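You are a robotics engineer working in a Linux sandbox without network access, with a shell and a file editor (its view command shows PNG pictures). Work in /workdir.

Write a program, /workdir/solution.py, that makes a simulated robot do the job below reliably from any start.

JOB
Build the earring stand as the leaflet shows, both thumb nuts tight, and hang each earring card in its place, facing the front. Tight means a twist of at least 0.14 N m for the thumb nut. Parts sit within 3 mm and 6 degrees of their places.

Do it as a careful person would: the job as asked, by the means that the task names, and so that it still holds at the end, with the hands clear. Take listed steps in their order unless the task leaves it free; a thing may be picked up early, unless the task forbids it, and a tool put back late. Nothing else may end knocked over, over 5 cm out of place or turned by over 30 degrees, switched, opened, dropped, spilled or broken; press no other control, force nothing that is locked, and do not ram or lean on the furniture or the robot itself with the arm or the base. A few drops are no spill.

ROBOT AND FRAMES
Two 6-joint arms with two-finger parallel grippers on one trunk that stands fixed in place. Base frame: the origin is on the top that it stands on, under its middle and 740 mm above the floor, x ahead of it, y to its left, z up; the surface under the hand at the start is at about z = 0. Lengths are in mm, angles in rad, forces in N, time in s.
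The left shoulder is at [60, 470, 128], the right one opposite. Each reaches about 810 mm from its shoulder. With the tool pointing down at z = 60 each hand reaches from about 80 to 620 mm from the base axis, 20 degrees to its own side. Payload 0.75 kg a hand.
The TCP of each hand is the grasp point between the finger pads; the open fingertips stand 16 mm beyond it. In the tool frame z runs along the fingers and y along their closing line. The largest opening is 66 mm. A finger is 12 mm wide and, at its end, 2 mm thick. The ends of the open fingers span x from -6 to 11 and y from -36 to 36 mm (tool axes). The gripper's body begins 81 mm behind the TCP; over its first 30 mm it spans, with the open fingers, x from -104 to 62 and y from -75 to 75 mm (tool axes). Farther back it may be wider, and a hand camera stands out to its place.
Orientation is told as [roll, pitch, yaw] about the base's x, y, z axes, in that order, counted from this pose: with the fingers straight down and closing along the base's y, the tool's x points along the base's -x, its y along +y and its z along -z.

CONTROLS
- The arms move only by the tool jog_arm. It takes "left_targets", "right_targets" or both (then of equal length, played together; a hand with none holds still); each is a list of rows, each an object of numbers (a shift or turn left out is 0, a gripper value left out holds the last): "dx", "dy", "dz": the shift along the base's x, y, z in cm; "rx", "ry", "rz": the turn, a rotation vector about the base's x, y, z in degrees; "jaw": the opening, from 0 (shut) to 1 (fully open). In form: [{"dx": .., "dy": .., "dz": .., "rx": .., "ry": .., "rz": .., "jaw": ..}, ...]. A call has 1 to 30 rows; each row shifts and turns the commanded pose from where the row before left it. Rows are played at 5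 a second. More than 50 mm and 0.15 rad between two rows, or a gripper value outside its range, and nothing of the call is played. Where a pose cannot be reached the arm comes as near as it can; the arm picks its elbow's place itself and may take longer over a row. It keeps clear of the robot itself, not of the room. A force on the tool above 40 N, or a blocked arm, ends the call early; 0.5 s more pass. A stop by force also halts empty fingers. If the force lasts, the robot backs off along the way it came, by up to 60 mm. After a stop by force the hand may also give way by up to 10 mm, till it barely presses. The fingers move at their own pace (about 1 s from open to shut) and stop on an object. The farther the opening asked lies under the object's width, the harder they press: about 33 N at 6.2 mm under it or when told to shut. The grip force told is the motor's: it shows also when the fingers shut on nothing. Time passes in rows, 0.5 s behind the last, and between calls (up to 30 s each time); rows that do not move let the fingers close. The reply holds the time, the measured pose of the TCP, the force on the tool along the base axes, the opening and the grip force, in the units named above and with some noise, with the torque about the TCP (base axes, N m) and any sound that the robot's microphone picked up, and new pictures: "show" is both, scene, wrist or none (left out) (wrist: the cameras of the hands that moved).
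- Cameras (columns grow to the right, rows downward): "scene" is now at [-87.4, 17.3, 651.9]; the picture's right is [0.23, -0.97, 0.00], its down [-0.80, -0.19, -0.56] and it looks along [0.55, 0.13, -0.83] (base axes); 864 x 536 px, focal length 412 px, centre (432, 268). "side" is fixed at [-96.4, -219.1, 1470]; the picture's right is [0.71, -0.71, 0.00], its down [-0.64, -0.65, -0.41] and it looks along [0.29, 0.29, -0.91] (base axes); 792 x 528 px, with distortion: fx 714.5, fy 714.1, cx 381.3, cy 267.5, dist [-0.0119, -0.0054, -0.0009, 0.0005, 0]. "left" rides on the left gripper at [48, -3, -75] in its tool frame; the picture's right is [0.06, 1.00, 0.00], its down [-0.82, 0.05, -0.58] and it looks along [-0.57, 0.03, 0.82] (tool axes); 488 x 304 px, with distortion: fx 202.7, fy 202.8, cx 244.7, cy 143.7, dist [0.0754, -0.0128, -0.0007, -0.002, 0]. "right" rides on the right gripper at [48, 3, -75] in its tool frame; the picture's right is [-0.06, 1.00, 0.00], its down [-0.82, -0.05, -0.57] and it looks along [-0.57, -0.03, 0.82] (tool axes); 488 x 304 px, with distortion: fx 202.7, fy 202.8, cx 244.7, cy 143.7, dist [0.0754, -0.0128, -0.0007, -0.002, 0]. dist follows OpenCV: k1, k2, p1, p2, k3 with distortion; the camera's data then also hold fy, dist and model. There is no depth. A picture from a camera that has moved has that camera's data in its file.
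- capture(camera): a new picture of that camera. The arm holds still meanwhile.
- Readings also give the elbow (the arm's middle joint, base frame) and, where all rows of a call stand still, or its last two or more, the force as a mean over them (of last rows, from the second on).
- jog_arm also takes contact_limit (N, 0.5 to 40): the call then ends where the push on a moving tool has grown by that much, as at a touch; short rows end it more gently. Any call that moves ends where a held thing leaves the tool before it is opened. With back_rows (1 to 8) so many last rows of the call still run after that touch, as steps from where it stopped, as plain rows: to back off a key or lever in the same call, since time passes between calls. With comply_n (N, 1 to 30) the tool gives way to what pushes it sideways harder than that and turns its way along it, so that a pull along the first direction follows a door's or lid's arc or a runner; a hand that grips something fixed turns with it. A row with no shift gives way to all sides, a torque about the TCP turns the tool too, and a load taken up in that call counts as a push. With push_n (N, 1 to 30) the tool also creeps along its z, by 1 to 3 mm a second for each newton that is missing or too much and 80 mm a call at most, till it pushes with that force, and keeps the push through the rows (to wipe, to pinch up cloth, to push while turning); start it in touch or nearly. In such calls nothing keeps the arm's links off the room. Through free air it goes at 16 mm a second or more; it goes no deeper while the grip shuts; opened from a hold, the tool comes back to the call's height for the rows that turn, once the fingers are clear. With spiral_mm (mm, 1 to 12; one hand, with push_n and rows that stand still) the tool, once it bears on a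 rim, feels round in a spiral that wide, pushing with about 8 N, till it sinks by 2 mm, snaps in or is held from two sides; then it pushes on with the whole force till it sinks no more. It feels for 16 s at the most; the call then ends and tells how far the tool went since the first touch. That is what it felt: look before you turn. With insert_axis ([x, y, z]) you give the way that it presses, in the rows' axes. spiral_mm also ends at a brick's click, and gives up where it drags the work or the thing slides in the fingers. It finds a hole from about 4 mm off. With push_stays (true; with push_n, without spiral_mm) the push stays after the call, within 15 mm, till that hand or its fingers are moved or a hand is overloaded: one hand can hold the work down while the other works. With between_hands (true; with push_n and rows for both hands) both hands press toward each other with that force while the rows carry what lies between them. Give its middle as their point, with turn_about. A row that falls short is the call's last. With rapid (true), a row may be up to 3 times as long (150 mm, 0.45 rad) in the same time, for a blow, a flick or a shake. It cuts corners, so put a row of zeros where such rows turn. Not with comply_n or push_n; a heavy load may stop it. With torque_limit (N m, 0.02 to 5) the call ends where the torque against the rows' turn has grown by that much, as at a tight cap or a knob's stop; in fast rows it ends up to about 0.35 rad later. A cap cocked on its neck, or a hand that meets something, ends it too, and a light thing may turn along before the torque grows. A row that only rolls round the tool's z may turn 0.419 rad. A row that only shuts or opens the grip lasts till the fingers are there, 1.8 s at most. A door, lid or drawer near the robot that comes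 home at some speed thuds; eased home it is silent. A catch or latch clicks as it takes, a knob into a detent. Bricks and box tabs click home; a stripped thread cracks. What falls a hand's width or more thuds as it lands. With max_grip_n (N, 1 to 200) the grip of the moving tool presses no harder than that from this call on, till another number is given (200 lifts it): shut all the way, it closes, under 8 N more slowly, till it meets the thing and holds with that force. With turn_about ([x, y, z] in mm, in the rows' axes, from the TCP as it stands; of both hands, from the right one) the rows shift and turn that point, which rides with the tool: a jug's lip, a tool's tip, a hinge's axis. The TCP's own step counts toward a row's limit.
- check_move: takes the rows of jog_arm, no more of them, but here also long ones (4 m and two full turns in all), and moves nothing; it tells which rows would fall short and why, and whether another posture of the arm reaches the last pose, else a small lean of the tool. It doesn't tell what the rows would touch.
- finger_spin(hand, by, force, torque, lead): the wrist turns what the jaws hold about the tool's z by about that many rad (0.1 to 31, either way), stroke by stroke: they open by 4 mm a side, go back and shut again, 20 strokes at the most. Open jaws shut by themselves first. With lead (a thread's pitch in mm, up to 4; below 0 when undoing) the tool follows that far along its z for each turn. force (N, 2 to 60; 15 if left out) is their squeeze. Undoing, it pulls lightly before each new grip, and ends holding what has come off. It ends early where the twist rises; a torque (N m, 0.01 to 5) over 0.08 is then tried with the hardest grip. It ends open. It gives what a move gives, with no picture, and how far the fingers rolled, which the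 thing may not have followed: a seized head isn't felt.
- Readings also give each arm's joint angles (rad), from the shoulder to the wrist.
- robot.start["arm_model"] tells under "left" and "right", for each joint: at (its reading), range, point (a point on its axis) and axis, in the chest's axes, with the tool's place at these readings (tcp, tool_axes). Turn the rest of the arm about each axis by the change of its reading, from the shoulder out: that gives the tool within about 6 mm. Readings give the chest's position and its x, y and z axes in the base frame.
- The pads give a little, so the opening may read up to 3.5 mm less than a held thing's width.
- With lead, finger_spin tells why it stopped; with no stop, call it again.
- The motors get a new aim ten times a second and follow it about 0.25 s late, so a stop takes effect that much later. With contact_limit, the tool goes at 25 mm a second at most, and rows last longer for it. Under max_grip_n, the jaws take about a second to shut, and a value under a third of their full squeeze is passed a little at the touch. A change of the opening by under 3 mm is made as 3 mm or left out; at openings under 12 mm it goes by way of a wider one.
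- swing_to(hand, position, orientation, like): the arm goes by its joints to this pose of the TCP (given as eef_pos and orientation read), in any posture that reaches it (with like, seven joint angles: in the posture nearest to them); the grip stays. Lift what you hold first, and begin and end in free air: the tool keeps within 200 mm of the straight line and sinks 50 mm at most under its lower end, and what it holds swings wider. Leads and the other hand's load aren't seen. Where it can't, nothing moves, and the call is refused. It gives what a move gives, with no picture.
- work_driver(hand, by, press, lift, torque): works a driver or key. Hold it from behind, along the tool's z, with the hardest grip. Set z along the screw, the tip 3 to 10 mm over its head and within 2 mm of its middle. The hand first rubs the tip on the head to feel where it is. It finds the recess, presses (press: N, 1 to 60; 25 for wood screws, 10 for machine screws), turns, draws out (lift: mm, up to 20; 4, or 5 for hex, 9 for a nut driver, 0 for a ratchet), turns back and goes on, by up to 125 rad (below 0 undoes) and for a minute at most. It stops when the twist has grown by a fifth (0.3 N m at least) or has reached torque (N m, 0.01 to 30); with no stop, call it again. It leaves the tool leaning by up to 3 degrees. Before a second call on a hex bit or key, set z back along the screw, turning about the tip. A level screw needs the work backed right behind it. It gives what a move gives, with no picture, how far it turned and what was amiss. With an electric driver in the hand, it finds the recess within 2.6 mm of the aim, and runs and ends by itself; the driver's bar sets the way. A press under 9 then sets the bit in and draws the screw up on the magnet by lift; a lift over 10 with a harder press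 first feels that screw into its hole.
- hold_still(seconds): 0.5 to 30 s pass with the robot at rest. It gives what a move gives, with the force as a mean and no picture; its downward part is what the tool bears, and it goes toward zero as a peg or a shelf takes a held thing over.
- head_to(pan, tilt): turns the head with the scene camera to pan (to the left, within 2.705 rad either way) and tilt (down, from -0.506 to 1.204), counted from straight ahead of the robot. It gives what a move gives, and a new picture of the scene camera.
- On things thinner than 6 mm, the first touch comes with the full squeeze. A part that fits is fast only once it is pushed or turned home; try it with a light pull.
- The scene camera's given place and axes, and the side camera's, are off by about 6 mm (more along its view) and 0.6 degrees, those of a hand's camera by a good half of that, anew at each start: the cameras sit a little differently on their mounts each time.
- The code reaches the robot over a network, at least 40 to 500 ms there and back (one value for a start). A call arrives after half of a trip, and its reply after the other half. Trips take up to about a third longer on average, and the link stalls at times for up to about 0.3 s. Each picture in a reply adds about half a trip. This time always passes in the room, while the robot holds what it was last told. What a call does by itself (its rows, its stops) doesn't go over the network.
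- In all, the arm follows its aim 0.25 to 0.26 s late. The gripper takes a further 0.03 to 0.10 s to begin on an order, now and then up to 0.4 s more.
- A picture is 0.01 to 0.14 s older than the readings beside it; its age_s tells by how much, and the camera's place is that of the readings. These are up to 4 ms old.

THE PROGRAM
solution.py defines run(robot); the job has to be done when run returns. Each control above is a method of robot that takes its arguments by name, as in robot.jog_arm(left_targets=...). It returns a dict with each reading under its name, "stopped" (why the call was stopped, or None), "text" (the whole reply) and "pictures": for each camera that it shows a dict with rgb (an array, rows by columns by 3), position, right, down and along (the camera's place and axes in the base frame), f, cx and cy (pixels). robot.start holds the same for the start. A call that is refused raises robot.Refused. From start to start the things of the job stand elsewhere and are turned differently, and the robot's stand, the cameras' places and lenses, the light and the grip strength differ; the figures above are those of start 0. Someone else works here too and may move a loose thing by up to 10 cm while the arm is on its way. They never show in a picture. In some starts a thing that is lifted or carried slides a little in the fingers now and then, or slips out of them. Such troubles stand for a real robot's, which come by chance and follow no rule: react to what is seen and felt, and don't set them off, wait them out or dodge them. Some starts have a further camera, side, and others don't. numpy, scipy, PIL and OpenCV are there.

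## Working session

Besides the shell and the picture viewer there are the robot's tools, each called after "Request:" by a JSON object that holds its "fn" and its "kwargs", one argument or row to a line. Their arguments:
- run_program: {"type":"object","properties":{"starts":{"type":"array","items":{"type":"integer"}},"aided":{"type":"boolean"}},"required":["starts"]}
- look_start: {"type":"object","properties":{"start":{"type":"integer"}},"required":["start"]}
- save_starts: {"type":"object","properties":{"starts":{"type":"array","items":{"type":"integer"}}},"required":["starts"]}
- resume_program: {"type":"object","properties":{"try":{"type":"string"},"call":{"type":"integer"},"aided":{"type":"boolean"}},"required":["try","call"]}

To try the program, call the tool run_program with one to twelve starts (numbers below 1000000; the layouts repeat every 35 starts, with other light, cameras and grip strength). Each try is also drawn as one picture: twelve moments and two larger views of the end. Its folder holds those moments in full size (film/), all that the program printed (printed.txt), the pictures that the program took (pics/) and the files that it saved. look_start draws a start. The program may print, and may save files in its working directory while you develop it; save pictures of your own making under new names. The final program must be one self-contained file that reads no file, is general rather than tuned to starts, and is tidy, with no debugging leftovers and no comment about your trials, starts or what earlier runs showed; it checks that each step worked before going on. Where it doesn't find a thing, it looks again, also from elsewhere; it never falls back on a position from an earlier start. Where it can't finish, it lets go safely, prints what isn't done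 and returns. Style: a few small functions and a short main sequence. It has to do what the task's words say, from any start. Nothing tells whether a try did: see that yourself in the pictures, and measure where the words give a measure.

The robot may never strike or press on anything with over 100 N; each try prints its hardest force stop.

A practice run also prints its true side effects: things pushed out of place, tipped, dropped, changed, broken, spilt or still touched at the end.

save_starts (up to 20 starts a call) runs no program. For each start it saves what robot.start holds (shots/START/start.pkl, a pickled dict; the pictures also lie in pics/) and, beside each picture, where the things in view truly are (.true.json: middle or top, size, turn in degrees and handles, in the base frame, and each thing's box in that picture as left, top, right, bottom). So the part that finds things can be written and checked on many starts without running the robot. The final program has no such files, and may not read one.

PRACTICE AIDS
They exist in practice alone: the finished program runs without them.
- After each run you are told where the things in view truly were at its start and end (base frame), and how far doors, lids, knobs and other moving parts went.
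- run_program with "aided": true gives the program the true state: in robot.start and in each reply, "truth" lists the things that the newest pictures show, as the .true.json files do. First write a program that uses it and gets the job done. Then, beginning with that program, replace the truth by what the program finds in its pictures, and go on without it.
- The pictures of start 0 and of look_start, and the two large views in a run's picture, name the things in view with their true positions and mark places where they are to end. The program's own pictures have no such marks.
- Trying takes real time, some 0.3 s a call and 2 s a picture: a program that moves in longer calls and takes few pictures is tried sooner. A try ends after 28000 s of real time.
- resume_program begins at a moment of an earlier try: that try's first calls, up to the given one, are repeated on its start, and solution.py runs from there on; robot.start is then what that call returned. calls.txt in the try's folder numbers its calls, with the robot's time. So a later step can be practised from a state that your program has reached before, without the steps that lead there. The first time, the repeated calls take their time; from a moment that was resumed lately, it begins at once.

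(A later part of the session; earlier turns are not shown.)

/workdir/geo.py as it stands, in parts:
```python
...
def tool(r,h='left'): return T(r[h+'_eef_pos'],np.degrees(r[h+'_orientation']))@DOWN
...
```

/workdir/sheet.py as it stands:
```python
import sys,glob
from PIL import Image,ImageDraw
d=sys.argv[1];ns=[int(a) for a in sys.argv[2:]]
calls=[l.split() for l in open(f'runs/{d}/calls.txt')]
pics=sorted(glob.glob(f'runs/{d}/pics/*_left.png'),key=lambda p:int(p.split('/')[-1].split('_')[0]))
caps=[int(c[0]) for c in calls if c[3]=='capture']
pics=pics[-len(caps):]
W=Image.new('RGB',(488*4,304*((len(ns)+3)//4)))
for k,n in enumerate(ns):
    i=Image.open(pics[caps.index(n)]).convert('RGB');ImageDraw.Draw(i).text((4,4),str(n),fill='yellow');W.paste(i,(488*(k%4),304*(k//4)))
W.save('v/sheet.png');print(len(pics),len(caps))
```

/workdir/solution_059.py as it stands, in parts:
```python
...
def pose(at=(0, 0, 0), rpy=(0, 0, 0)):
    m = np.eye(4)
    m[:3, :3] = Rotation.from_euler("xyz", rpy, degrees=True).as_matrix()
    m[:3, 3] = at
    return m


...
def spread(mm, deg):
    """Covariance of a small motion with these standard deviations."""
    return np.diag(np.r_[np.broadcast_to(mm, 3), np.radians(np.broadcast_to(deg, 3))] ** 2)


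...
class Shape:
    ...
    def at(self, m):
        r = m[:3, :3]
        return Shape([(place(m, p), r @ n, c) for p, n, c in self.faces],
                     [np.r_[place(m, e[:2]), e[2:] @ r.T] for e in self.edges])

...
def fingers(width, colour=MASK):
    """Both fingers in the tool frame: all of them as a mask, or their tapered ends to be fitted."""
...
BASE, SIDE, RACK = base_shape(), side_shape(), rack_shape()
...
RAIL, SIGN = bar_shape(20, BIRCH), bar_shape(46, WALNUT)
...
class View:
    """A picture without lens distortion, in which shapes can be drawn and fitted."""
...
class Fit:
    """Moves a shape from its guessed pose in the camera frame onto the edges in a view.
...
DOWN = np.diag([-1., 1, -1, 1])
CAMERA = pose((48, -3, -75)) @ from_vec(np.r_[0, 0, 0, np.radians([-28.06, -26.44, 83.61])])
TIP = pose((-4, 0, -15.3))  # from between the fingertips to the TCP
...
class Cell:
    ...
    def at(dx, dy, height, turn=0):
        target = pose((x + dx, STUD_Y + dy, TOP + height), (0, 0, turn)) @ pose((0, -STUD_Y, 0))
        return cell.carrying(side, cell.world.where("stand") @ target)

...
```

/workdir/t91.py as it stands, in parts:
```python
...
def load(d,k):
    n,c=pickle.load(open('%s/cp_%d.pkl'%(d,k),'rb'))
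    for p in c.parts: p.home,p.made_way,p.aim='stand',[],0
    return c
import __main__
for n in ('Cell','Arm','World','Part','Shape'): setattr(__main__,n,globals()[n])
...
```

View /workdir/v/sheet.png

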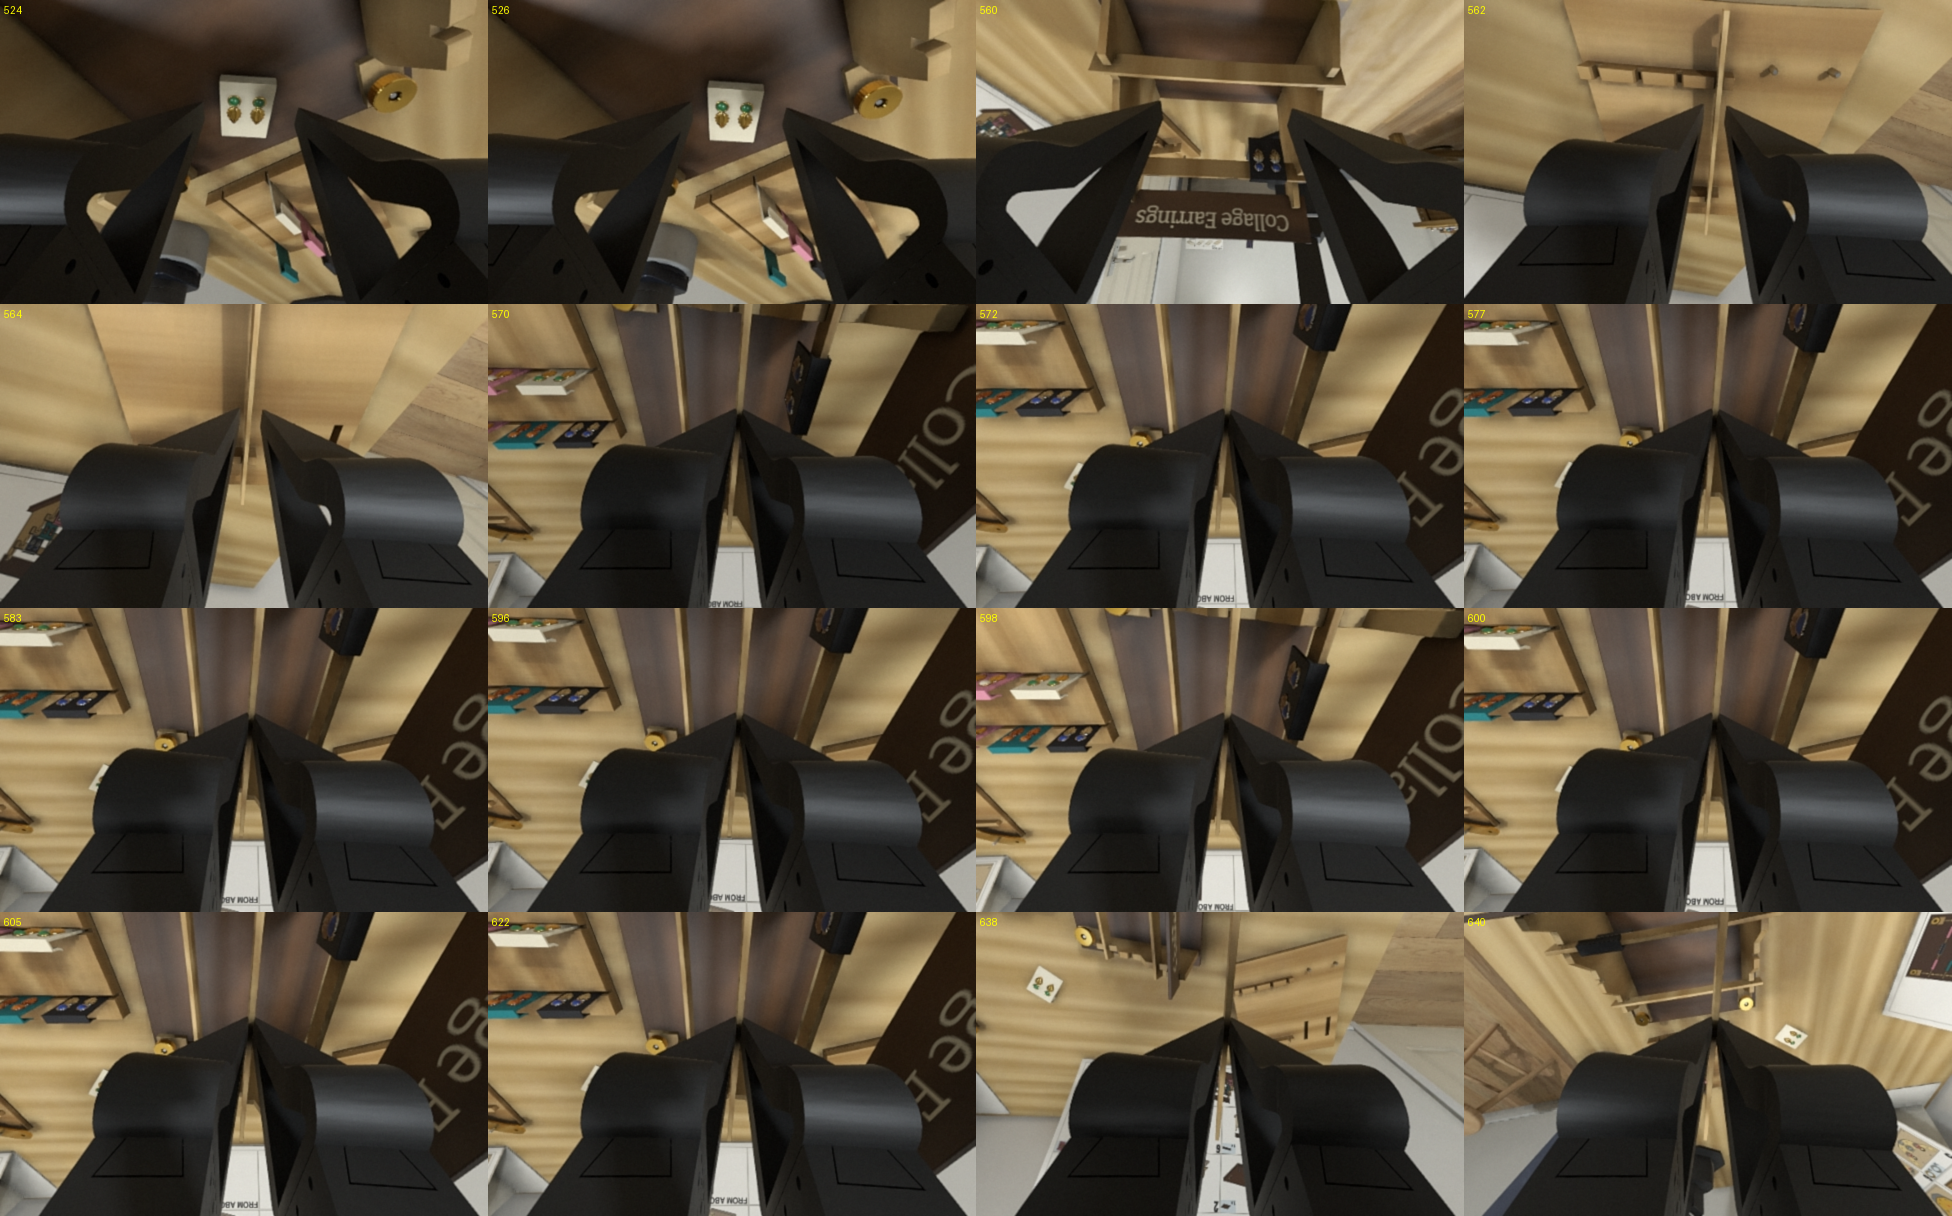

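```bash
cd /workdir; export OMP_NUM_THREADS=1 OPENBLAS_NUM_THREADS=1; cat > /tmp/a.py <<'X'
import sys,glob,json;sys.path.insert(0,'/workdir')
from solution_059 import *
from PIL import Image
np.set_printoptions(suppress=True,precision=1,linewidth=150)
def pic(d,n):
    calls=[l.split() for l in open(f'runs/{d}/calls.txt')]
    pics=sorted(glob.glob(f'runs/{d}/pics/*_left.png'),key=lambda p:int(p.split('/')[-1].split('_')[0]))
    caps=[int(c[0]) for c in calls if c[3]=='capture'];f=pics[-len(caps):][caps.index(n)]
    j=json.load(open(f[:-3]+'json'));j['rgb']=np.array(Image.open(f).convert('RGB'));return View(j)
def d6(m): return np.r_[m[:3,3],Rotation.from_matrix(m[:3,:3]).as_euler('xyz',degrees=True)]
if __name__=='__main__':
    S=pose((199,225,0),(0,0,-23))
    st=BASE+SIDE.at(pose((85,0,16)))+SIDE.at(pose((-85,0,16)))+RAIL.at(pose((0,-24,64)))+RAIL.at(pose((0,52,120)))+SIGN.at(pose((0,78,148)))
    for n in (544,550,552,562,564,570,572,577,583,598,605):
        v=pic('059_start132',n);tool=v.pose@inv(CAMERA);print(n,'read tips',d6(inv(S)@tool@inv(TIP)@DOWN))
        if n>=570:
            F=[(fingers(2.3),inv(CAMERA))]
            fs=[Fit(v,st,inv(v.pose)@S@pose((x,y,z),(0,0,t)),spread(5,3),F) for x in (-8,8) for y in (-8,0,8) for z in (-5,5) for t in (-3,3)]
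            f=max(fs,key=lambda f:f.share);print('    fit %.2f tips'%f.share,d6(inv(f.pose)@inv(CAMERA)@inv(TIP)@DOWN))
X
python3 /tmp/a.py; grep -n "^PALM" -A3 solution_059.py
```

```text
544 read tips [120.8 234.2  64.7  -0.9   0.   44.6]
550 read tips [ -0.2 -76.3 109.6  -2.1   1.9  24.7]
552 read tips [ 36.5 -63.  105.1  -2.5   1.5  24.6]
562 read tips [ 62.5 218.1  66.2  -3.    0.1  45. ]
564 read tips [104.3 254.7  65.2  -0.6   0.   44.8]
570 read tips [-14.2 -38.8 137.9  -2.4   1.9  24.6]
    fit 0.19 tips [ -5.6 -56.4 134.4  -0.7   1.8  19.8]
572 read tips [ 24.9 -26.8 130.9  -2.5   1.5  24.3]
    fit 0.15 tips [ 21.3 -28.  143.8  -6.5  -0.9  19.4]
577 read tips [ 24.9 -27.9 132.1  -2.7   1.3  24.3]
    fit 0.15 tips [ 32.5 -22.6 126.6  -3.6   0.6  28.5]
583 read tips [ 25.4 -27.5 132.1  -2.6   1.1  24.7]
    fit 0.16 tips [ 16.2 -21.7 126.5   0.4   1.3  18.7]
598 read tips [-12.7 -42.9 137.3  -2.5   1.6  24.4]
    fit 0.20 tips [ -8.  -59.7 124.8   1.1   0.   18.3]
605 read tips [ 24.5 -27.5 132.8  -2.5   1.4  24.6]
    fit 0.16 tips [ 18.7 -26.8 129.4  -3.5   3.7  17.8]
227:PALM = (box(-40, 40, -75, 75, -90, -81, MASK) + box(-104, -40, -38, 38, -90, -81, MASK)
228-        + box(30, 66, -24, 24, -70, -60, MASK))
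229-BASE, SIDE, RACK = base_shape(), side_shape(), rack_shape()
230-TRAY, CARDS = tray_shape(), {colour: card_shape(colour) for colour in CARD_COLOURS}
```

```bash
cd /workdir; export OMP_NUM_THREADS=1 OPENBLAS_NUM_THREADS=1; cp /tmp/a.py pic.py; cat > /tmp/b.py <<'X'
import sys;sys.path.insert(0,'/workdir')
from pic import *
S=pose((212,185,0),(0,0,-1))
st=BASE+SIDE.at(pose((85,0,16)))+SIDE.at(pose((-85,0,16)))+RAIL.at(pose((0,-24,64)))+RAIL.at(pose((0,52,120)))+SIGN.at(pose((0,78,148)))
F=[(fingers(2.3),inv(CAMERA))]
for n in (560,570,572,577,583,590,596,598,605,622,628,631,633,638,640):
    v=pic('059_start132',n);tool=v.pose@inv(CAMERA)
    if n==638: S=pose((205,205,0),(0,0,-12))
    R=(-8,0,8) if n in (560,570,628,631,633,638,640) else (0,)
    fs=[Fit(v,st,inv(v.pose)@S@pose((x,y,z),(0,0,t)),spread(5,3),F) for x in R for y in R for z in (-4,4) for t in ((-10,-3,3,10) if n>=638 else (-3,3))]
    f=max(fs,key=lambda f:f.share);print(n,'fit %.2f tips'%f.share,d6(inv(f.pose)@inv(CAMERA)@inv(TIP)@DOWN),'stand',d6(v.pose@f.pose),'tool',d6(tool@inv(TIP)@DOWN))
    if n==570: S=v.pose@f.pose
X
python3 /tmp/b.py
```

```text
560 fit 0.73 tips [ -1.3 -64.3 140.   -0.1 -29.5  89.5] stand [200.7 176.2  -6.7  -2.5   0.8   0.8] tool [202.2 118.  135.9   0.8 -27.   89.9]
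570 fit 0.65 tips [-38.8  14.9 140.8  -0.1  -0.5   0.1] stand [204.1 175.1  -3.6  -2.3   2.4   1.4] tool [170.7 194.9 137.9  -2.4   1.9   1.6]
572 fit 0.64 tips [ -4.5  13.7 134.2  -0.1  -0.6  -0.1] stand [211.5 171.2  -2.6  -2.4   2.1   1.4] tool [211.4 190.6 130.9  -2.5   1.5   1.3]
577 fit 0.62 tips [ -4.1  12.6 135.1  -0.3  -0.8  -0.2] stand [210.5 171.3  -2.5  -2.4   2.2   1.4] tool [211.  189.6 132.1  -2.7   1.3   1.3]
583 fit 0.62 tips [ -4.8  13.  135.2  -0.3  -1.1   0.2] stand [211.5 171.3  -2.6  -2.3   2.3   1.4] tool [211.6 189.8 132.1  -2.6   1.1   1.7]
590 fit 0.64 tips [ -5.7  13.1 135.4  -0.1  -0.8   0. ] stand [211.7 170.8  -2.7  -2.4   2.2   1.4] tool [210.6 189.6 132.1  -2.5   1.4   1.4]
596 fit 0.61 tips [ -1.2  10.1 138.1   0.2  -0.8  -0.1] stand [209.6 169.9  -2.3  -3.2   2.    2.3] tool [212.4 187.7 134.9  -2.9   1.1   2.2]
598 fit 0.66 tips [-43.2  11.1 140.1  -0.2  -0.5  -0.3] stand [209.  174.9  -3.8  -2.3   2.1   1.7] tool [170.6 190.5 137.3  -2.5   1.6   1.4]
605 fit 0.63 tips [ -4.5  13.3 135.9   0.2  -0.7  -0.1] stand [210.9 170.6  -2.4  -2.6   2.1   1.7] tool [210.8 190.1 132.8  -2.5   1.4   1.6]
622 fit 0.60 tips [ -1.9  10.4 139.2  -0.1  -0.8  -0.3] stand [210.4 169.6  -2.5  -2.8   2.    1.9] tool [212.7 186.8 136.   -2.9   1.1   1.7]
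628 fit 0.14 tips [ -71.1 -128.7  290.5   -2.4  -33.5  -29.8] stand [214.1 182.9   2.2  -2.1   2.1   4.2] tool [162.5  60.6 299.6  -5.8 -32.7 -23.7]
631 fit 0.00 tips [  43.4 -108.9  319.7   -1.7  -34.4 -138.5] stand [196.1 166.7  -6.9  -2.5   2.3  -1.6] tool [ 249.8   70.1  315.1   -1.3  -37.7 -140.2]
633 fit 0.12 tips [ -79.2 -116.7  296.3   -0.6  -34.5  -31.1] stand [214.3 175.6  -0.3  -2.9   3.2  -0.7] tool [150.7  74.9 305.5  -5.6 -33.2 -29. ]
638 fit 0.33 tips [ 89.3 130.  260.9 -11.1   3.9   3.5] stand [217.2 203.3   2.8   8.3  -2.5   0. ] tool [294.3 294.  283.4  -2.9   0.9   4. ]
640 fit 0.39 tips [  31.6  -64.   226.9   -0.4    4.1 -102.4] stand [212.7 211.5  10.6 -11.6   0.1   1.1] tool [ 245.2  195.1  245.7    1.9   -7.3 -101.4]
```

```bash
cd /workdir; python3 sheet.py 059_start132 628 631 633 651 659 661 666 679; awk '$1>=622 && $1<=685 {printf "%s:%d%s ", $1,$2,substr($4,1,1)} END{print ""}' runs/059_start132/calls.txt; grep -h "MOVE rail" runs/05[345]*/log.txt | head -20
```

```text
144 144
622:1332c 623:1335j 624:1336j 625:1339s 626:1342j 627:1345j 628:1345c 629:1348c 630:1355j 631:1355c 632:1360j 633:1360c 634:1364j 635:1365j 636:1367j 637:1370s 638:1370c 639:1374j 640:1374c 641:1376j 642:1379s 643:1382j 644:1384j 645:1385j 646:1387j 647:1388j 648:1390j 649:1392j 650:1393j 651:1393c 652:1397j 653:1398j 654:1400j 655:1404s 656:1406j 657:1407h 658:1414j 659:1414c 660:1417j 661:1417c 662:1422j 663:1422c 664:1423c 665:1426j 666:1426c 667:1427j 668:1430s 669:1433j 670:1435j 671:1436j 672:1438j 673:1439j 674:1440j 675:1441j 676:1444j 677:1445j 678:1446j 679:1446c 680:1450j 681:1451j 682:1453j 683:1457s 684:1459j 685:1460h 
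364 MOVE rail rack [114.  -8.  22.]
424 MOVE rail stand [  0. -24.  64.]
250 MOVE rail rack [114.  -8.  22.]
377 MOVE rail stand [  0. -24.  64.]
200 MOVE rail rack [88. -8. 22.]
220 MOVE rail rack [114.  -8.  22.]
262 MOVE rail rack [62. -8. 22.]
393 MOVE rail stand [  0.  52. 120.]
413 MOVE rail stand [  0. -24.  64.]
433 MOVE rail stand [ 0. 14. 92.]
265 MOVE rail rack [114.  -8.  22.]
636 MOVE rail rack [36. -8. 22.]
779 MOVE rail stand [  0. -24.  64.]
833 MOVE rail rack [62. -8. 22.]
1205 MOVE rail rack [88. -8. 22.]
1337 MOVE rail stand [ 0. 14. 92.]
1357 MOVE rail stand [  0.  52. 120.]
1530 MOVE rail rack [62. -8. 22.]
1608 MOVE rail rack [88. -8. 22.]
```

View /workdir/v/sheet.png

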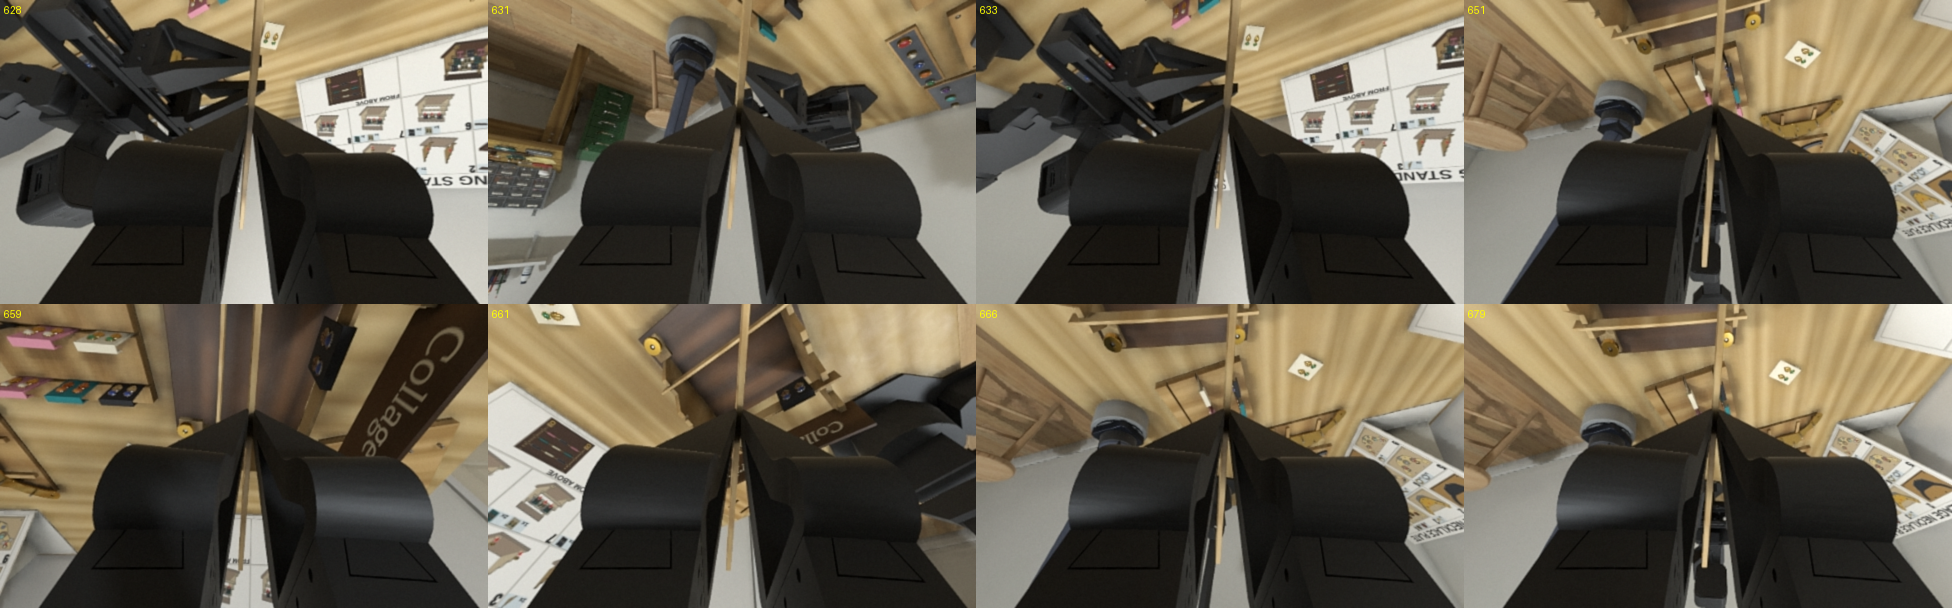

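```bash
cd /workdir; cat src/m_search.py; cat src/p_main.py
```

```text
# ---------------------------------------------------------------- finding a part that has fallen

TINTS = np.array([[1, 1, 1], [-1, 1, 0], [0, -1, 1]]).T / (1.2, 0.07, 0.07)  # log colour to brightness and two tints
HALF_TURNS = [np.diag([*signs, 1.]) for signs in ((1, 1, 1), (1, -1, -1), (-1, 1, -1), (-1, -1, 1))]


def directed_edges(level):
    """For eight directions, how sharply an image steps at each pixel; soft grain and shade count for little."""
    y, x = np.mgrid[-6:7, -6:7]
    maps = []
    for turn in np.arange(8) * np.pi / 8:
        across, along = x * np.cos(turn) + y * np.sin(turn), y * np.cos(turn) - x * np.sin(turn)
        kernels = [across * np.exp(-0.5 * (across / width) ** 2 - along ** 2 / 10) for width in (0.8, 1.7)]
        sharp, soft = (cv2.filter2D(level.astype(np.float32), -1, k / (k * across).sum()) for k in kernels)
        maps.append(np.sqrt(np.maximum((sharp * (sharp - soft)).mean(2), 0)))
    return np.array(maps)


class Sight:
    """A picture as evidence for a missing part: its colour, and edges that the known bodies do not explain."""

    def __init__(self, view, bodies, colour):
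        self.view, self.bodies, self.to_view = view, bodies, inv(view.pose).astype(np.float32)
        face, body, planes, colours = view.draw(bodies)
        self.near = (planes[face] * view.rays(np.indices(view.size).T)).sum(-1).astype(np.float32)
        hidden = np.array([shape.faces[0][2] in (MASK, PAPER) for shape, _ in bodies] + [False])[body[face]]
        free = cv2.erode((view.valid & ~hidden).astype(np.uint8), np.ones((9, 9))) > 0
        seen, expected = np.log(view.light), colours[face]
        found = directed_edges(seen)
        faint = 0.006 + 2 * np.median(found.max(0)[free])
        found = found ** 2 / (found ** 2 + faint ** 2) * (found / (found.max(0) + 1e-6)) ** 3
        drawn = directed_edges(np.random.default_rng(0).random((len(planes), 6))[face])
        drawn = (drawn > 0.03) & (drawn > 0.5 * drawn.max(0))
        new = [free & (cv2.dilate(edges.astype(np.uint8), np.ones((3, 3))) == 0) for edges in drawn]
        seen = seen - np.median((seen - expected)[free], 0)
        misfit = [norm((seen - c) @ TINTS, axis=-1) for c in (expected, np.log(np.array(colour) * 0.85 + 18))]
        tint = (np.minimum(cv2.erode(misfit[0], np.ones((3, 3))), 3.5) - np.minimum(misfit[1], 4)) / 3
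        inside = (0.6 * np.clip(tint, -0.5, 1) - 0.3 * (found.max(0) - 0.15)) * free
        self.maps = {}
        for blur in (4, 2, 1):
            maps = [cv2.dilate(edges * ok, np.ones((blur // 2 * 2 + 1,) * 2)) for edges, ok in zip(found, new)]
            maps = [m - (cv2.blur(m, (25, 25)) + 0.08) * ok for m, ok in zip(maps, new)]
            self.maps[blur] = np.int8([np.rint(120 * cv2.GaussianBlur(m, (0, 0), blur * 0.6)) for m in [*maps, inside]])

    def evidence(self, points, directions, blur):
        """How well points (x, y, z along the last axis but one) go with edges in these directions or with a face,
        from -120 to 120."""
        x, y, z = np.moveaxis(self.to_view[:3, :3] @ points + self.to_view[:3, 3:], -2, 0)
        dx, dy, dz = np.moveaxis(self.to_view[:3, :3] @ directions, -2, 0)
        near = 1 / np.maximum(z, NEAR)
        x, y = x * near, y * near
        kind = np.rint(np.arctan2(dx - x * dz, y * dz - dy) * np.float32(8 / np.pi)).astype(np.int32) & 7
        u, v = (np.clip(a * np.float32(f) + np.float32(c + 0.5), 0, n - 1).astype(np.int32)
                for a, f, c, n in zip((x, y), self.view.focal, self.view.centre, self.view.size))
        return self.maps[blur][np.where(directions.any(-2), kind, 8), v, u] * np.int16(self.near[v, u] < near * 1.02)


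class Probes:
    """Points on a shape's sharp edges, with their directions and the faces beside them, and points within its faces."""

    def __init__(self, shape, count):
        e = np.array([edge for edge in shape.edges if edge[2] @ edge[3] < 0.87])
        lengths = np.cumsum(norm(e[:, 1] - e[:, 0], axis=1))
        at = np.interp((np.arange(count) + 0.5) / count * lengths[-1], np.r_[0, lengths], np.arange(len(e) + 1))
        e = e[at.astype(int)]
        points = e[:, 0] + (at % 1)[:, None] * (e[:, 1] - e[:, 0])
        inner = points.mean(0) + (points[::3] - points.mean(0)) * np.resize([0.85, 0.6, 0.75, 0.4], (len(e[::3]), 1))
        self.points, self.directions, *self.normals = (
            np.r_[a, b].T.astype(np.float32) for a, b in
            ((points, inner), (unit(e[:, 1] - e[:, 0]), 0 * inner), (e[:, 2], 0 * inner + 1), (e[:, 3], 0 * inner - 1)))

    def facing(self, eyes):
        return np.any([eyes @ n > (n * self.points).sum(0) for n in self.normals], 0)

    def marks(self, poses, sights, blur):
        turns, shifts = poses[:, :3, :3], poses[:, :3, 3:]
        points, directions = turns @ self.points + shifts, turns @ self.directions
        return sum(sight.evidence(points, directions, blur)
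                   * self.facing(((sight.view.pose[:3, 3:] - shifts) * turns).sum(1).astype(np.float32))
                   for sight in sights).mean(1) / 120


class Ground:
    """What a missing part may rest on, and the boards that it cannot be in, unless in one of their slots."""

    def __init__(self, cell, part):
        self.tops = cell.relief([part])
        self.boards = Relief([(p.shape, raised(cell.where(p), -10 * (p.name == "tray" or part.name not in CARDS)))
                              for p in cell.parts if p.name in ("base", "rack", "tray")])

    def amiss(self, points):
        """By how much these points are sunk into a board or float in the air."""
        return np.maximum(self.boards.lift(points) - 4, 0) + np.maximum(-self.tops.lift(points, 4) - 3, 0)


def many(turns, shifts):
    poses = np.tile(np.eye(4, dtype=np.float32), (len(shifts), 1, 1))
    poses[:, :3, :3], poses[:, :3, 3] = turns.as_matrix(), shifts
    return poses


def random_turns(size, count, rng):
    """Ways in which a thing of this size may lie, lean or stand; lying is the most likely."""
    faces = Rotation.from_euler("xy", [(0, 90), (90, 0), (0, 0), (0, -90), (-90, 0), (180, 0)], degrees=True)
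    lying = faces[rng.choice(6, count, p=np.tile(size ** -0.7, 2) / 2 / (size ** -0.7).sum())]
    tilts = rng.normal(size=(count, 3)) * rng.choice([0.03, 0.15, 0.45], (count, 1))
    return Rotation.from_rotvec(tilts) * Rotation.from_euler("z", rng.uniform(0, 2 * np.pi, (count, 1))) * lying


def rough_poses(sights, probes, turns, relief, centre, reach, top, step=4):
    """For each turn, the best place on a grid round the centre that is neither in mid-air nor above the top."""
    rim, span = int(norm(probes.points, axis=0).max() / step) + 2, 2 * reach // step
    tops = np.clip(relief.under(centre[:2] - reach + step * np.indices((span, span)).T, rim * step), 52, top)
    in_air = np.arange(0, tops.max() + 1, step)[:, None, None] > tops
    levels = len(in_air)
    size, corner = (2 * rim + levels, span + 2 * rim, span + 2 * rim), np.r_[centre[:2] - reach - rim * step, 0]
    grid = (np.indices(size).reshape(3, -1)[::-1] * step + corner[:, None]).astype(np.float32)
    kinds = np.array([pose(rpy=(0, up, turn))[:3, 0] for up, count in ((0, 8), (40, 4), (-40, 4), (90, 1))
                      for turn in np.arange(count) * 180 / count] + [np.zeros(3)], np.float32)
    volumes = np.array([(2 * sum(sight.evidence(grid, kind[:, None], 4) for sight in sights) // len(sights))
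                        .reshape(size) for kind in kinds])
    shifts = []
    for turn in turns.as_matrix():
        cells = np.rint(turn @ probes.points / step).astype(int)
        kind = np.where(probes.directions.any(0), abs(kinds @ turn @ probes.directions).argmax(0), -1)
        offset, total = np.array([rim, rim, -cells[2].min()]), in_air * np.int16(-9999)
        for k, x, y, z in np.c_[kind, cells.T + offset][probes.facing(turn[2] * 300)]:
            total += volumes[k, z:z + levels, y:y + span, x:x + span]
        shifts.append(corner + step * (np.unravel_index(total.argmax(), total.shape)[::-1] + offset))
    return many(turns, shifts)


def likely_poses(shape, sights, ground, centre, reach, top, count=4000):
    """The poses of a shape that go best with the sights and rest on something."""
    rng, middle, size = np.random.default_rng(len(sights)), pose(shape.middle), np.ptp(shape.points, axis=0)
    few, more = (Probes(shape.at(inv(middle)), number) for number in (60, 180))
    levers = np.hypot(np.roll(size, 1), np.roll(size, 2)) / 2

    def marks(poses, probes, blur):
        amiss = ground.amiss(np.moveaxis(poses[:, :3, :3] @ few.points + poses[:, :3, 3:], 1, 2))
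        batches = np.array_split(poses, len(poses) // 500 + 1)
        return np.concatenate([probes.marks(batch, sights, blur) for batch in batches]) - amiss / 50

    poses = rough_poses(sights, few, random_turns(size, count, rng), ground.tops, centre, reach, top)
    poses = poses[np.argsort(-marks(poses, few, 4))]
    for keep, probes, blur, rounds in ((300, few, 4, 3), (100, few, 2, 6), (8, more, 2, 5), (12, more, 1, 14)):
        coarse = np.c_[poses[:, :3, 3] / 12, poses[:, :3, :2].reshape(-1, 6) * 2]
        poses = poses[np.sort(np.unique(np.rint(coarse), axis=0, return_index=True)[1])[:keep]]
        if keep == 8:
            poses = (poses[:, None] @ np.float32(HALF_TURNS)).reshape(-1, 4, 4)
        for _ in range(rounds):
            steps = rng.normal(size=(len(poses), 50, 6)) * rng.choice([0.3, 1, 2.5], (len(poses), 50, 1)) * blur
            steps = (steps * rng.choice([0, 1], steps.shape) * (np.arange(50) > 0)[:, None]).reshape(-1, 6)
            changes = many(Rotation.from_rotvec(steps[:, 3:] / levers), steps[:, :3] * (size / 100 + 0.6))
            tries = np.repeat(poses, 50, 0) @ changes
            found = marks(tries, probes, blur).reshape(-1, 50)
            poses = tries[np.arange(len(poses)) * 50 + found.argmax(1)]
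        poses = poses[np.argsort(-found.max(1))]
    return list(poses[:10] @ inv(middle))


def sights_of(cell, part, point, distance, count):
    """Looks at a point from as many sides as the hand can get to, from farther off where it lacks room."""
    relief, tools, sights = cell.relief(), [], []
    for azimuth in np.arange(count) * 360 / count + distance:
        for farther in (0, 50, 100):
            ways = [looking_at(point, distance + farther, azimuth + aside, up, 24)
                    for up in (58, 68) for aside in (0, -20, 20)]
            marks = np.array([cell.awkwardness(way, 66, relief) for way in ways]) + (0, 1, 1, 2, 3, 3)
            if marks.min() < 20:
                tools.append(ways[marks.argmin()])
                break
    for tool in sorted(tools, key=lambda tool: cell.leaning(tool)[1][5]):
        with suppress(Trouble):
            cell.travel(tool, jaw=66)
        cell.look(*World.FLAT)
        others = cell.bodies([other for other in cell.parts if other is not part])
        sights.append(Sight(cell.picture(), others, part.shape.faces[0][2]))
    return sights


def refined(shape, m, sights, ground):
    """Fits a shape to the sights one after the other; tells how well its edges and colours match, and its pose."""
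    cov, scores, weights = spread(3, 4), [0], [40]
    for sight in sights:
        fit = Fit(sight.view, shape, inv(sight.view.pose) @ m, cov, sight.bodies)
        if fit.share > 0.35:
            m, cov = sight.view.pose @ fit.pose, fit.cov + spread(1.2, 0.7)
        scores.append(fit.share + likeness(sight.view, shape, fit.pose, sight.bodies))
        weights.append(fit.count)
    return np.average(scores, weights=weights) - min(ground.amiss(place(m, shape.points)) / 25, 0.5), m


def look_closely(cell, part, sights):
    """Finds a part's exact pose from near by, also if it lies the other way round; tells how well it fits."""
    middle, size = pose(part.shape.middle), norm(np.ptp(part.shape.points, axis=0))
    near, ground = sights_of(cell, part, cell.middle(part), 150 + size / 3, 5), Ground(cell, part)
    guesses = [cell.where(part) @ middle @ turn @ inv(middle) for turn in HALF_TURNS]
    if sights:
        guesses += likely_poses(part.shape, sights + near, ground, cell.middle(part), 24, 200, 12000)
    score, m = max((refined(part.shape, m, near, ground) for m in guesses), key=mark_of)
    afloat = -ground.boards.lift(place(m, part.shape.points))
    cell.world.put("stray", raised(m, -afloat) if 0 < afloat < 6 and tilt(m) > 45 else m, 1.2, 2)
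    part.frame, part.at = "stray", np.eye(4)
    sights += near
    return score


def search(cell, part):
    """Finds a part that is not where it should be: round where it was lost, in the stand and round the rest."""
    sights, home, best = [], cell.where(part), (0.56, None)
    part.shape = WHOLE_NUT if part.name == "nut" else part.shape
    stand, rack, tray = (cell.world.where(frame)[:3, 3] for frame in World.FLAT)
    regions = [(centre, 180, 52) for centre in (part.sought_at, part.sought_at, tray, stand, rack)]
    regions.insert(1, (stand, 120, 200))
    for k, (centre, reach, top) in enumerate(regions):
        part.frame, part.at = "table", home
        sights += sights_of(cell, part, np.r_[centre[:2], top / 3], 120 + reach + len(sights), 6)
        ground = Ground(cell, part)
        guesses = [home, *likely_poses(part.shape, sights, ground, centre, reach, top)]
        part.at = max((refined(part.shape, m, sights, ground) for m in guesses), key=mark_of)[1]
        best = max(best, (look_closely(cell, part, sights), cell.where(part)), key=mark_of)
        if best[0] > 0.84 - 0.07 * k:
            break
    if best[1] is None:
        raise Trouble(f"the {part} is not to be found")
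    cell.world.put("stray", best[1], 1.2, 2)
    part.sought_at = None
# ---------------------------------------------------------------- the job

PATIENCE = 5400  # seconds after which a step that fails is not tried again


def fit_side(cell, side, x):
    bring_upright(cell, side)
    if side.frame != "tool":
        take_side(cell, side)
        park_vise(cell)
    seat_side(cell, side, x)


def fit_nut(cell, nut, x):
    if nut.frame != "stand":
        bring_upright(cell, nut)
        if nut.frame != "tool":
            take_nut(cell, nut)
        start_nut(cell, nut, x)
    if not tighten_nut(cell, nut, x):
        print("Not done: a thumb nut slips in the fingers before it is tight")


def fit_bar(cell, bar):
    for _ in range(4):
        bring_upright(cell, bar)
        if bar.frame != "tool":
            bar.at, grip, bar.seat = bar_grip(cell, bar)
            take_bar(cell, bar, grip)
            park_vise(cell)
        seat_bar(cell, bar)
        if bar.home == "rack" or bar_is_seated(cell, bar):
            return
    raise Trouble(f"the {bar} does not sit in both notches")


def fit_card(cell, card):
    for _ in range(5):
        bring_upright(cell, card)
        if on_its_rail(cell, card, 14):
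            slide_card(cell, card)
        else:
            if card.frame != "tool":
                take_card(cell, card)
                park_vise(cell)
            hang_card(cell, card)
        cell.track("stand")
        if card_is_hung(cell, card, 1.7):
            return
    raise Trouble(f"the {card} does not hang in its place")


def straighten_row(cell, cards, depth=4):
    for card in cards:
        set_card_back(cell, card, depth)


def check_row(cell, cards):
    """Sees to it that a row of cards hangs in place and straight."""
    for depth in (5.5, 7, 7, 7):
        amiss, leans = stray_cards(cell, cards), [tilt(card.at) for card in cards]
        if not amiss and np.median(leans) < 3.5 and max(leans) < 5.5:
            return
        for card in amiss:
            attempt(cell, fit_card, card)
        straighten_row(cell, cards, depth)
    print("Not done: a row of cards may not hang straight")


def check_sign(cell, sign):
    """Sees to it that the sign is upright and down in its notches."""
    if sign.frame != "stand" or sign.sought_at is not None:
        fit_bar(cell, sign)
    for _ in range(5):
        erect = sign_is_upright(cell, sign)
        if not erect:
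            straighten_sign(cell, sign)
        if not bar_is_seated(cell, sign):
            fit_bar(cell, sign)
        elif erect:
            return
    print("Not done: the sign may not stand upright")


def regroup(cell, part, again):
    """After a trouble: looks round, and notes whether the part has to be sought or to be gripped anew."""
    here = cell.world.where()[:3, 3]
    if part and part.frame == "tool" and cell.arm.width < 0.5:
        part.frame, part.at = part.taken_from
        back = cell.middle(part) - here
        part.sought_at = here + unit(back) * min(norm(back), 110)
    cell.go(cell.backed(cell.world.where(), 25, cell.arm.width))
    cell.right.grip(0 if cell.right.width < 10 else cell.right.width)
    if 0.5 < cell.right.width < 10:
        look_closely(cell, part, [])
        return
    cell.look()
    if not cell.held() or vise_is_out(cell) or cell.observe("stand", 1.5) < 0.45:
        cell.travel(pose(MIDAIR) @ DOWN)
        park_vise(cell)
        look_round(cell)
    if not part or part.sought_at is not None or (part.name, part.frame) == ("nut", "stand"):
        return
    if part.frame != "tool" and (again or part.frame not in World.FLAT):
        part.sought_at = cell.middle(part)
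    elif again and not part.askew:
        part.askew = True
        if part.name != "nut":
            find_vise(cell, passing(part, inv(part.at), cell.arm.width)[2])


class Failure(Exception):
    """A step has been tried as often as is of use."""


def attempt(cell, step, *arguments):
    """Does a step; after a trouble, takes stock and tries again."""
    part = arguments[0] if arguments and isinstance(arguments[0], Part) else None
    for k in range(8):
        try:
            if k:
                regroup(cell, part, k > 1)
            return step(cell, *arguments)
        except (Trouble, cell.robot.Refused) as trouble:
            reason = trouble
            print("Trouble:", trouble)
            if cell.arm.reply["time"] > PATIENCE:
                break
    raise Failure(reason)


def let_go(cell):
    """Puts down what the hands hold and takes them out of the way."""
    for part in cell.held():
        set_down(cell, part)
    cell.travel(pose(ASIDE) @ DOWN, jaw=66)
    if 0.5 < cell.right.width < 10:
        cell.right.swing(pose((220, -20, 230)) @ DOWN, None)
        cell.right.send([row(np.r_[0, 0, -10, 0, 0, 0])] * 20, contact_limit=4)
        cell.right.grip(66)
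        clear_view(cell.right, PARKED)
    park_vise(cell)


def steps(cell):
    """The job in the leaflet's order: what each step is called, its function and its arguments."""
    sides, sign, cards = (SIDE_X, -SIDE_X), cell.named("sign")[0], {colour: cell.named(colour) for colour in CARDS}
    bars = cell.named("rail") + [sign]
    rows = {k: [cards[colour].pop(0) for colour in CARD_ROWS[k]] for k in (2, 1, 0)}
    job = [*[("a side", fit_side, side, x) for side, x in zip(cell.named("side"), sides)],
           *[("a thumb nut", fit_nut, nut, x) for nut, x in zip(cell.named("nut"), sides)],
           *[(f"a {bar}", fit_bar, bar) for bar in bars], ("fetching the tray", fetch_tray)]
    for bar, (y, z) in zip(bars, NOTCHES):
        bar.seat = pose((0, y, TOP + z - 14))
    for k, hung in rows.items():
        for column, card in enumerate(hung):
            card.seat = card_seat(column, k)
            job.append((f"a {card}", fit_card, card))
        job += [("straightening a row", straighten_row, hung), ("checking a row", check_row, hung)]
        job += [("checking the sign", check_sign, sign)] * (k == 2)
    job += [("putting the tray back", return_tray), *[("checking a row", check_row, rows[k]) for k in (2, 1)]]
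    return job + [("checking the sign", check_sign, sign), ("clearing the hands", let_go)]


def run(robot):
    cell, job = Cell(robot), [("the whole job",)]
    try:
        survey(cell)
        job = steps(cell)
        while job:
            attempt(cell, *job[0][1:])
            job.pop(0)
    except (Trouble, Failure, robot.Refused) as reason:
        print(f"Not done: {', '.join(step[0] for step in job)} ({reason})")
        with suppress(Trouble, robot.Refused):
            let_go(cell)
```

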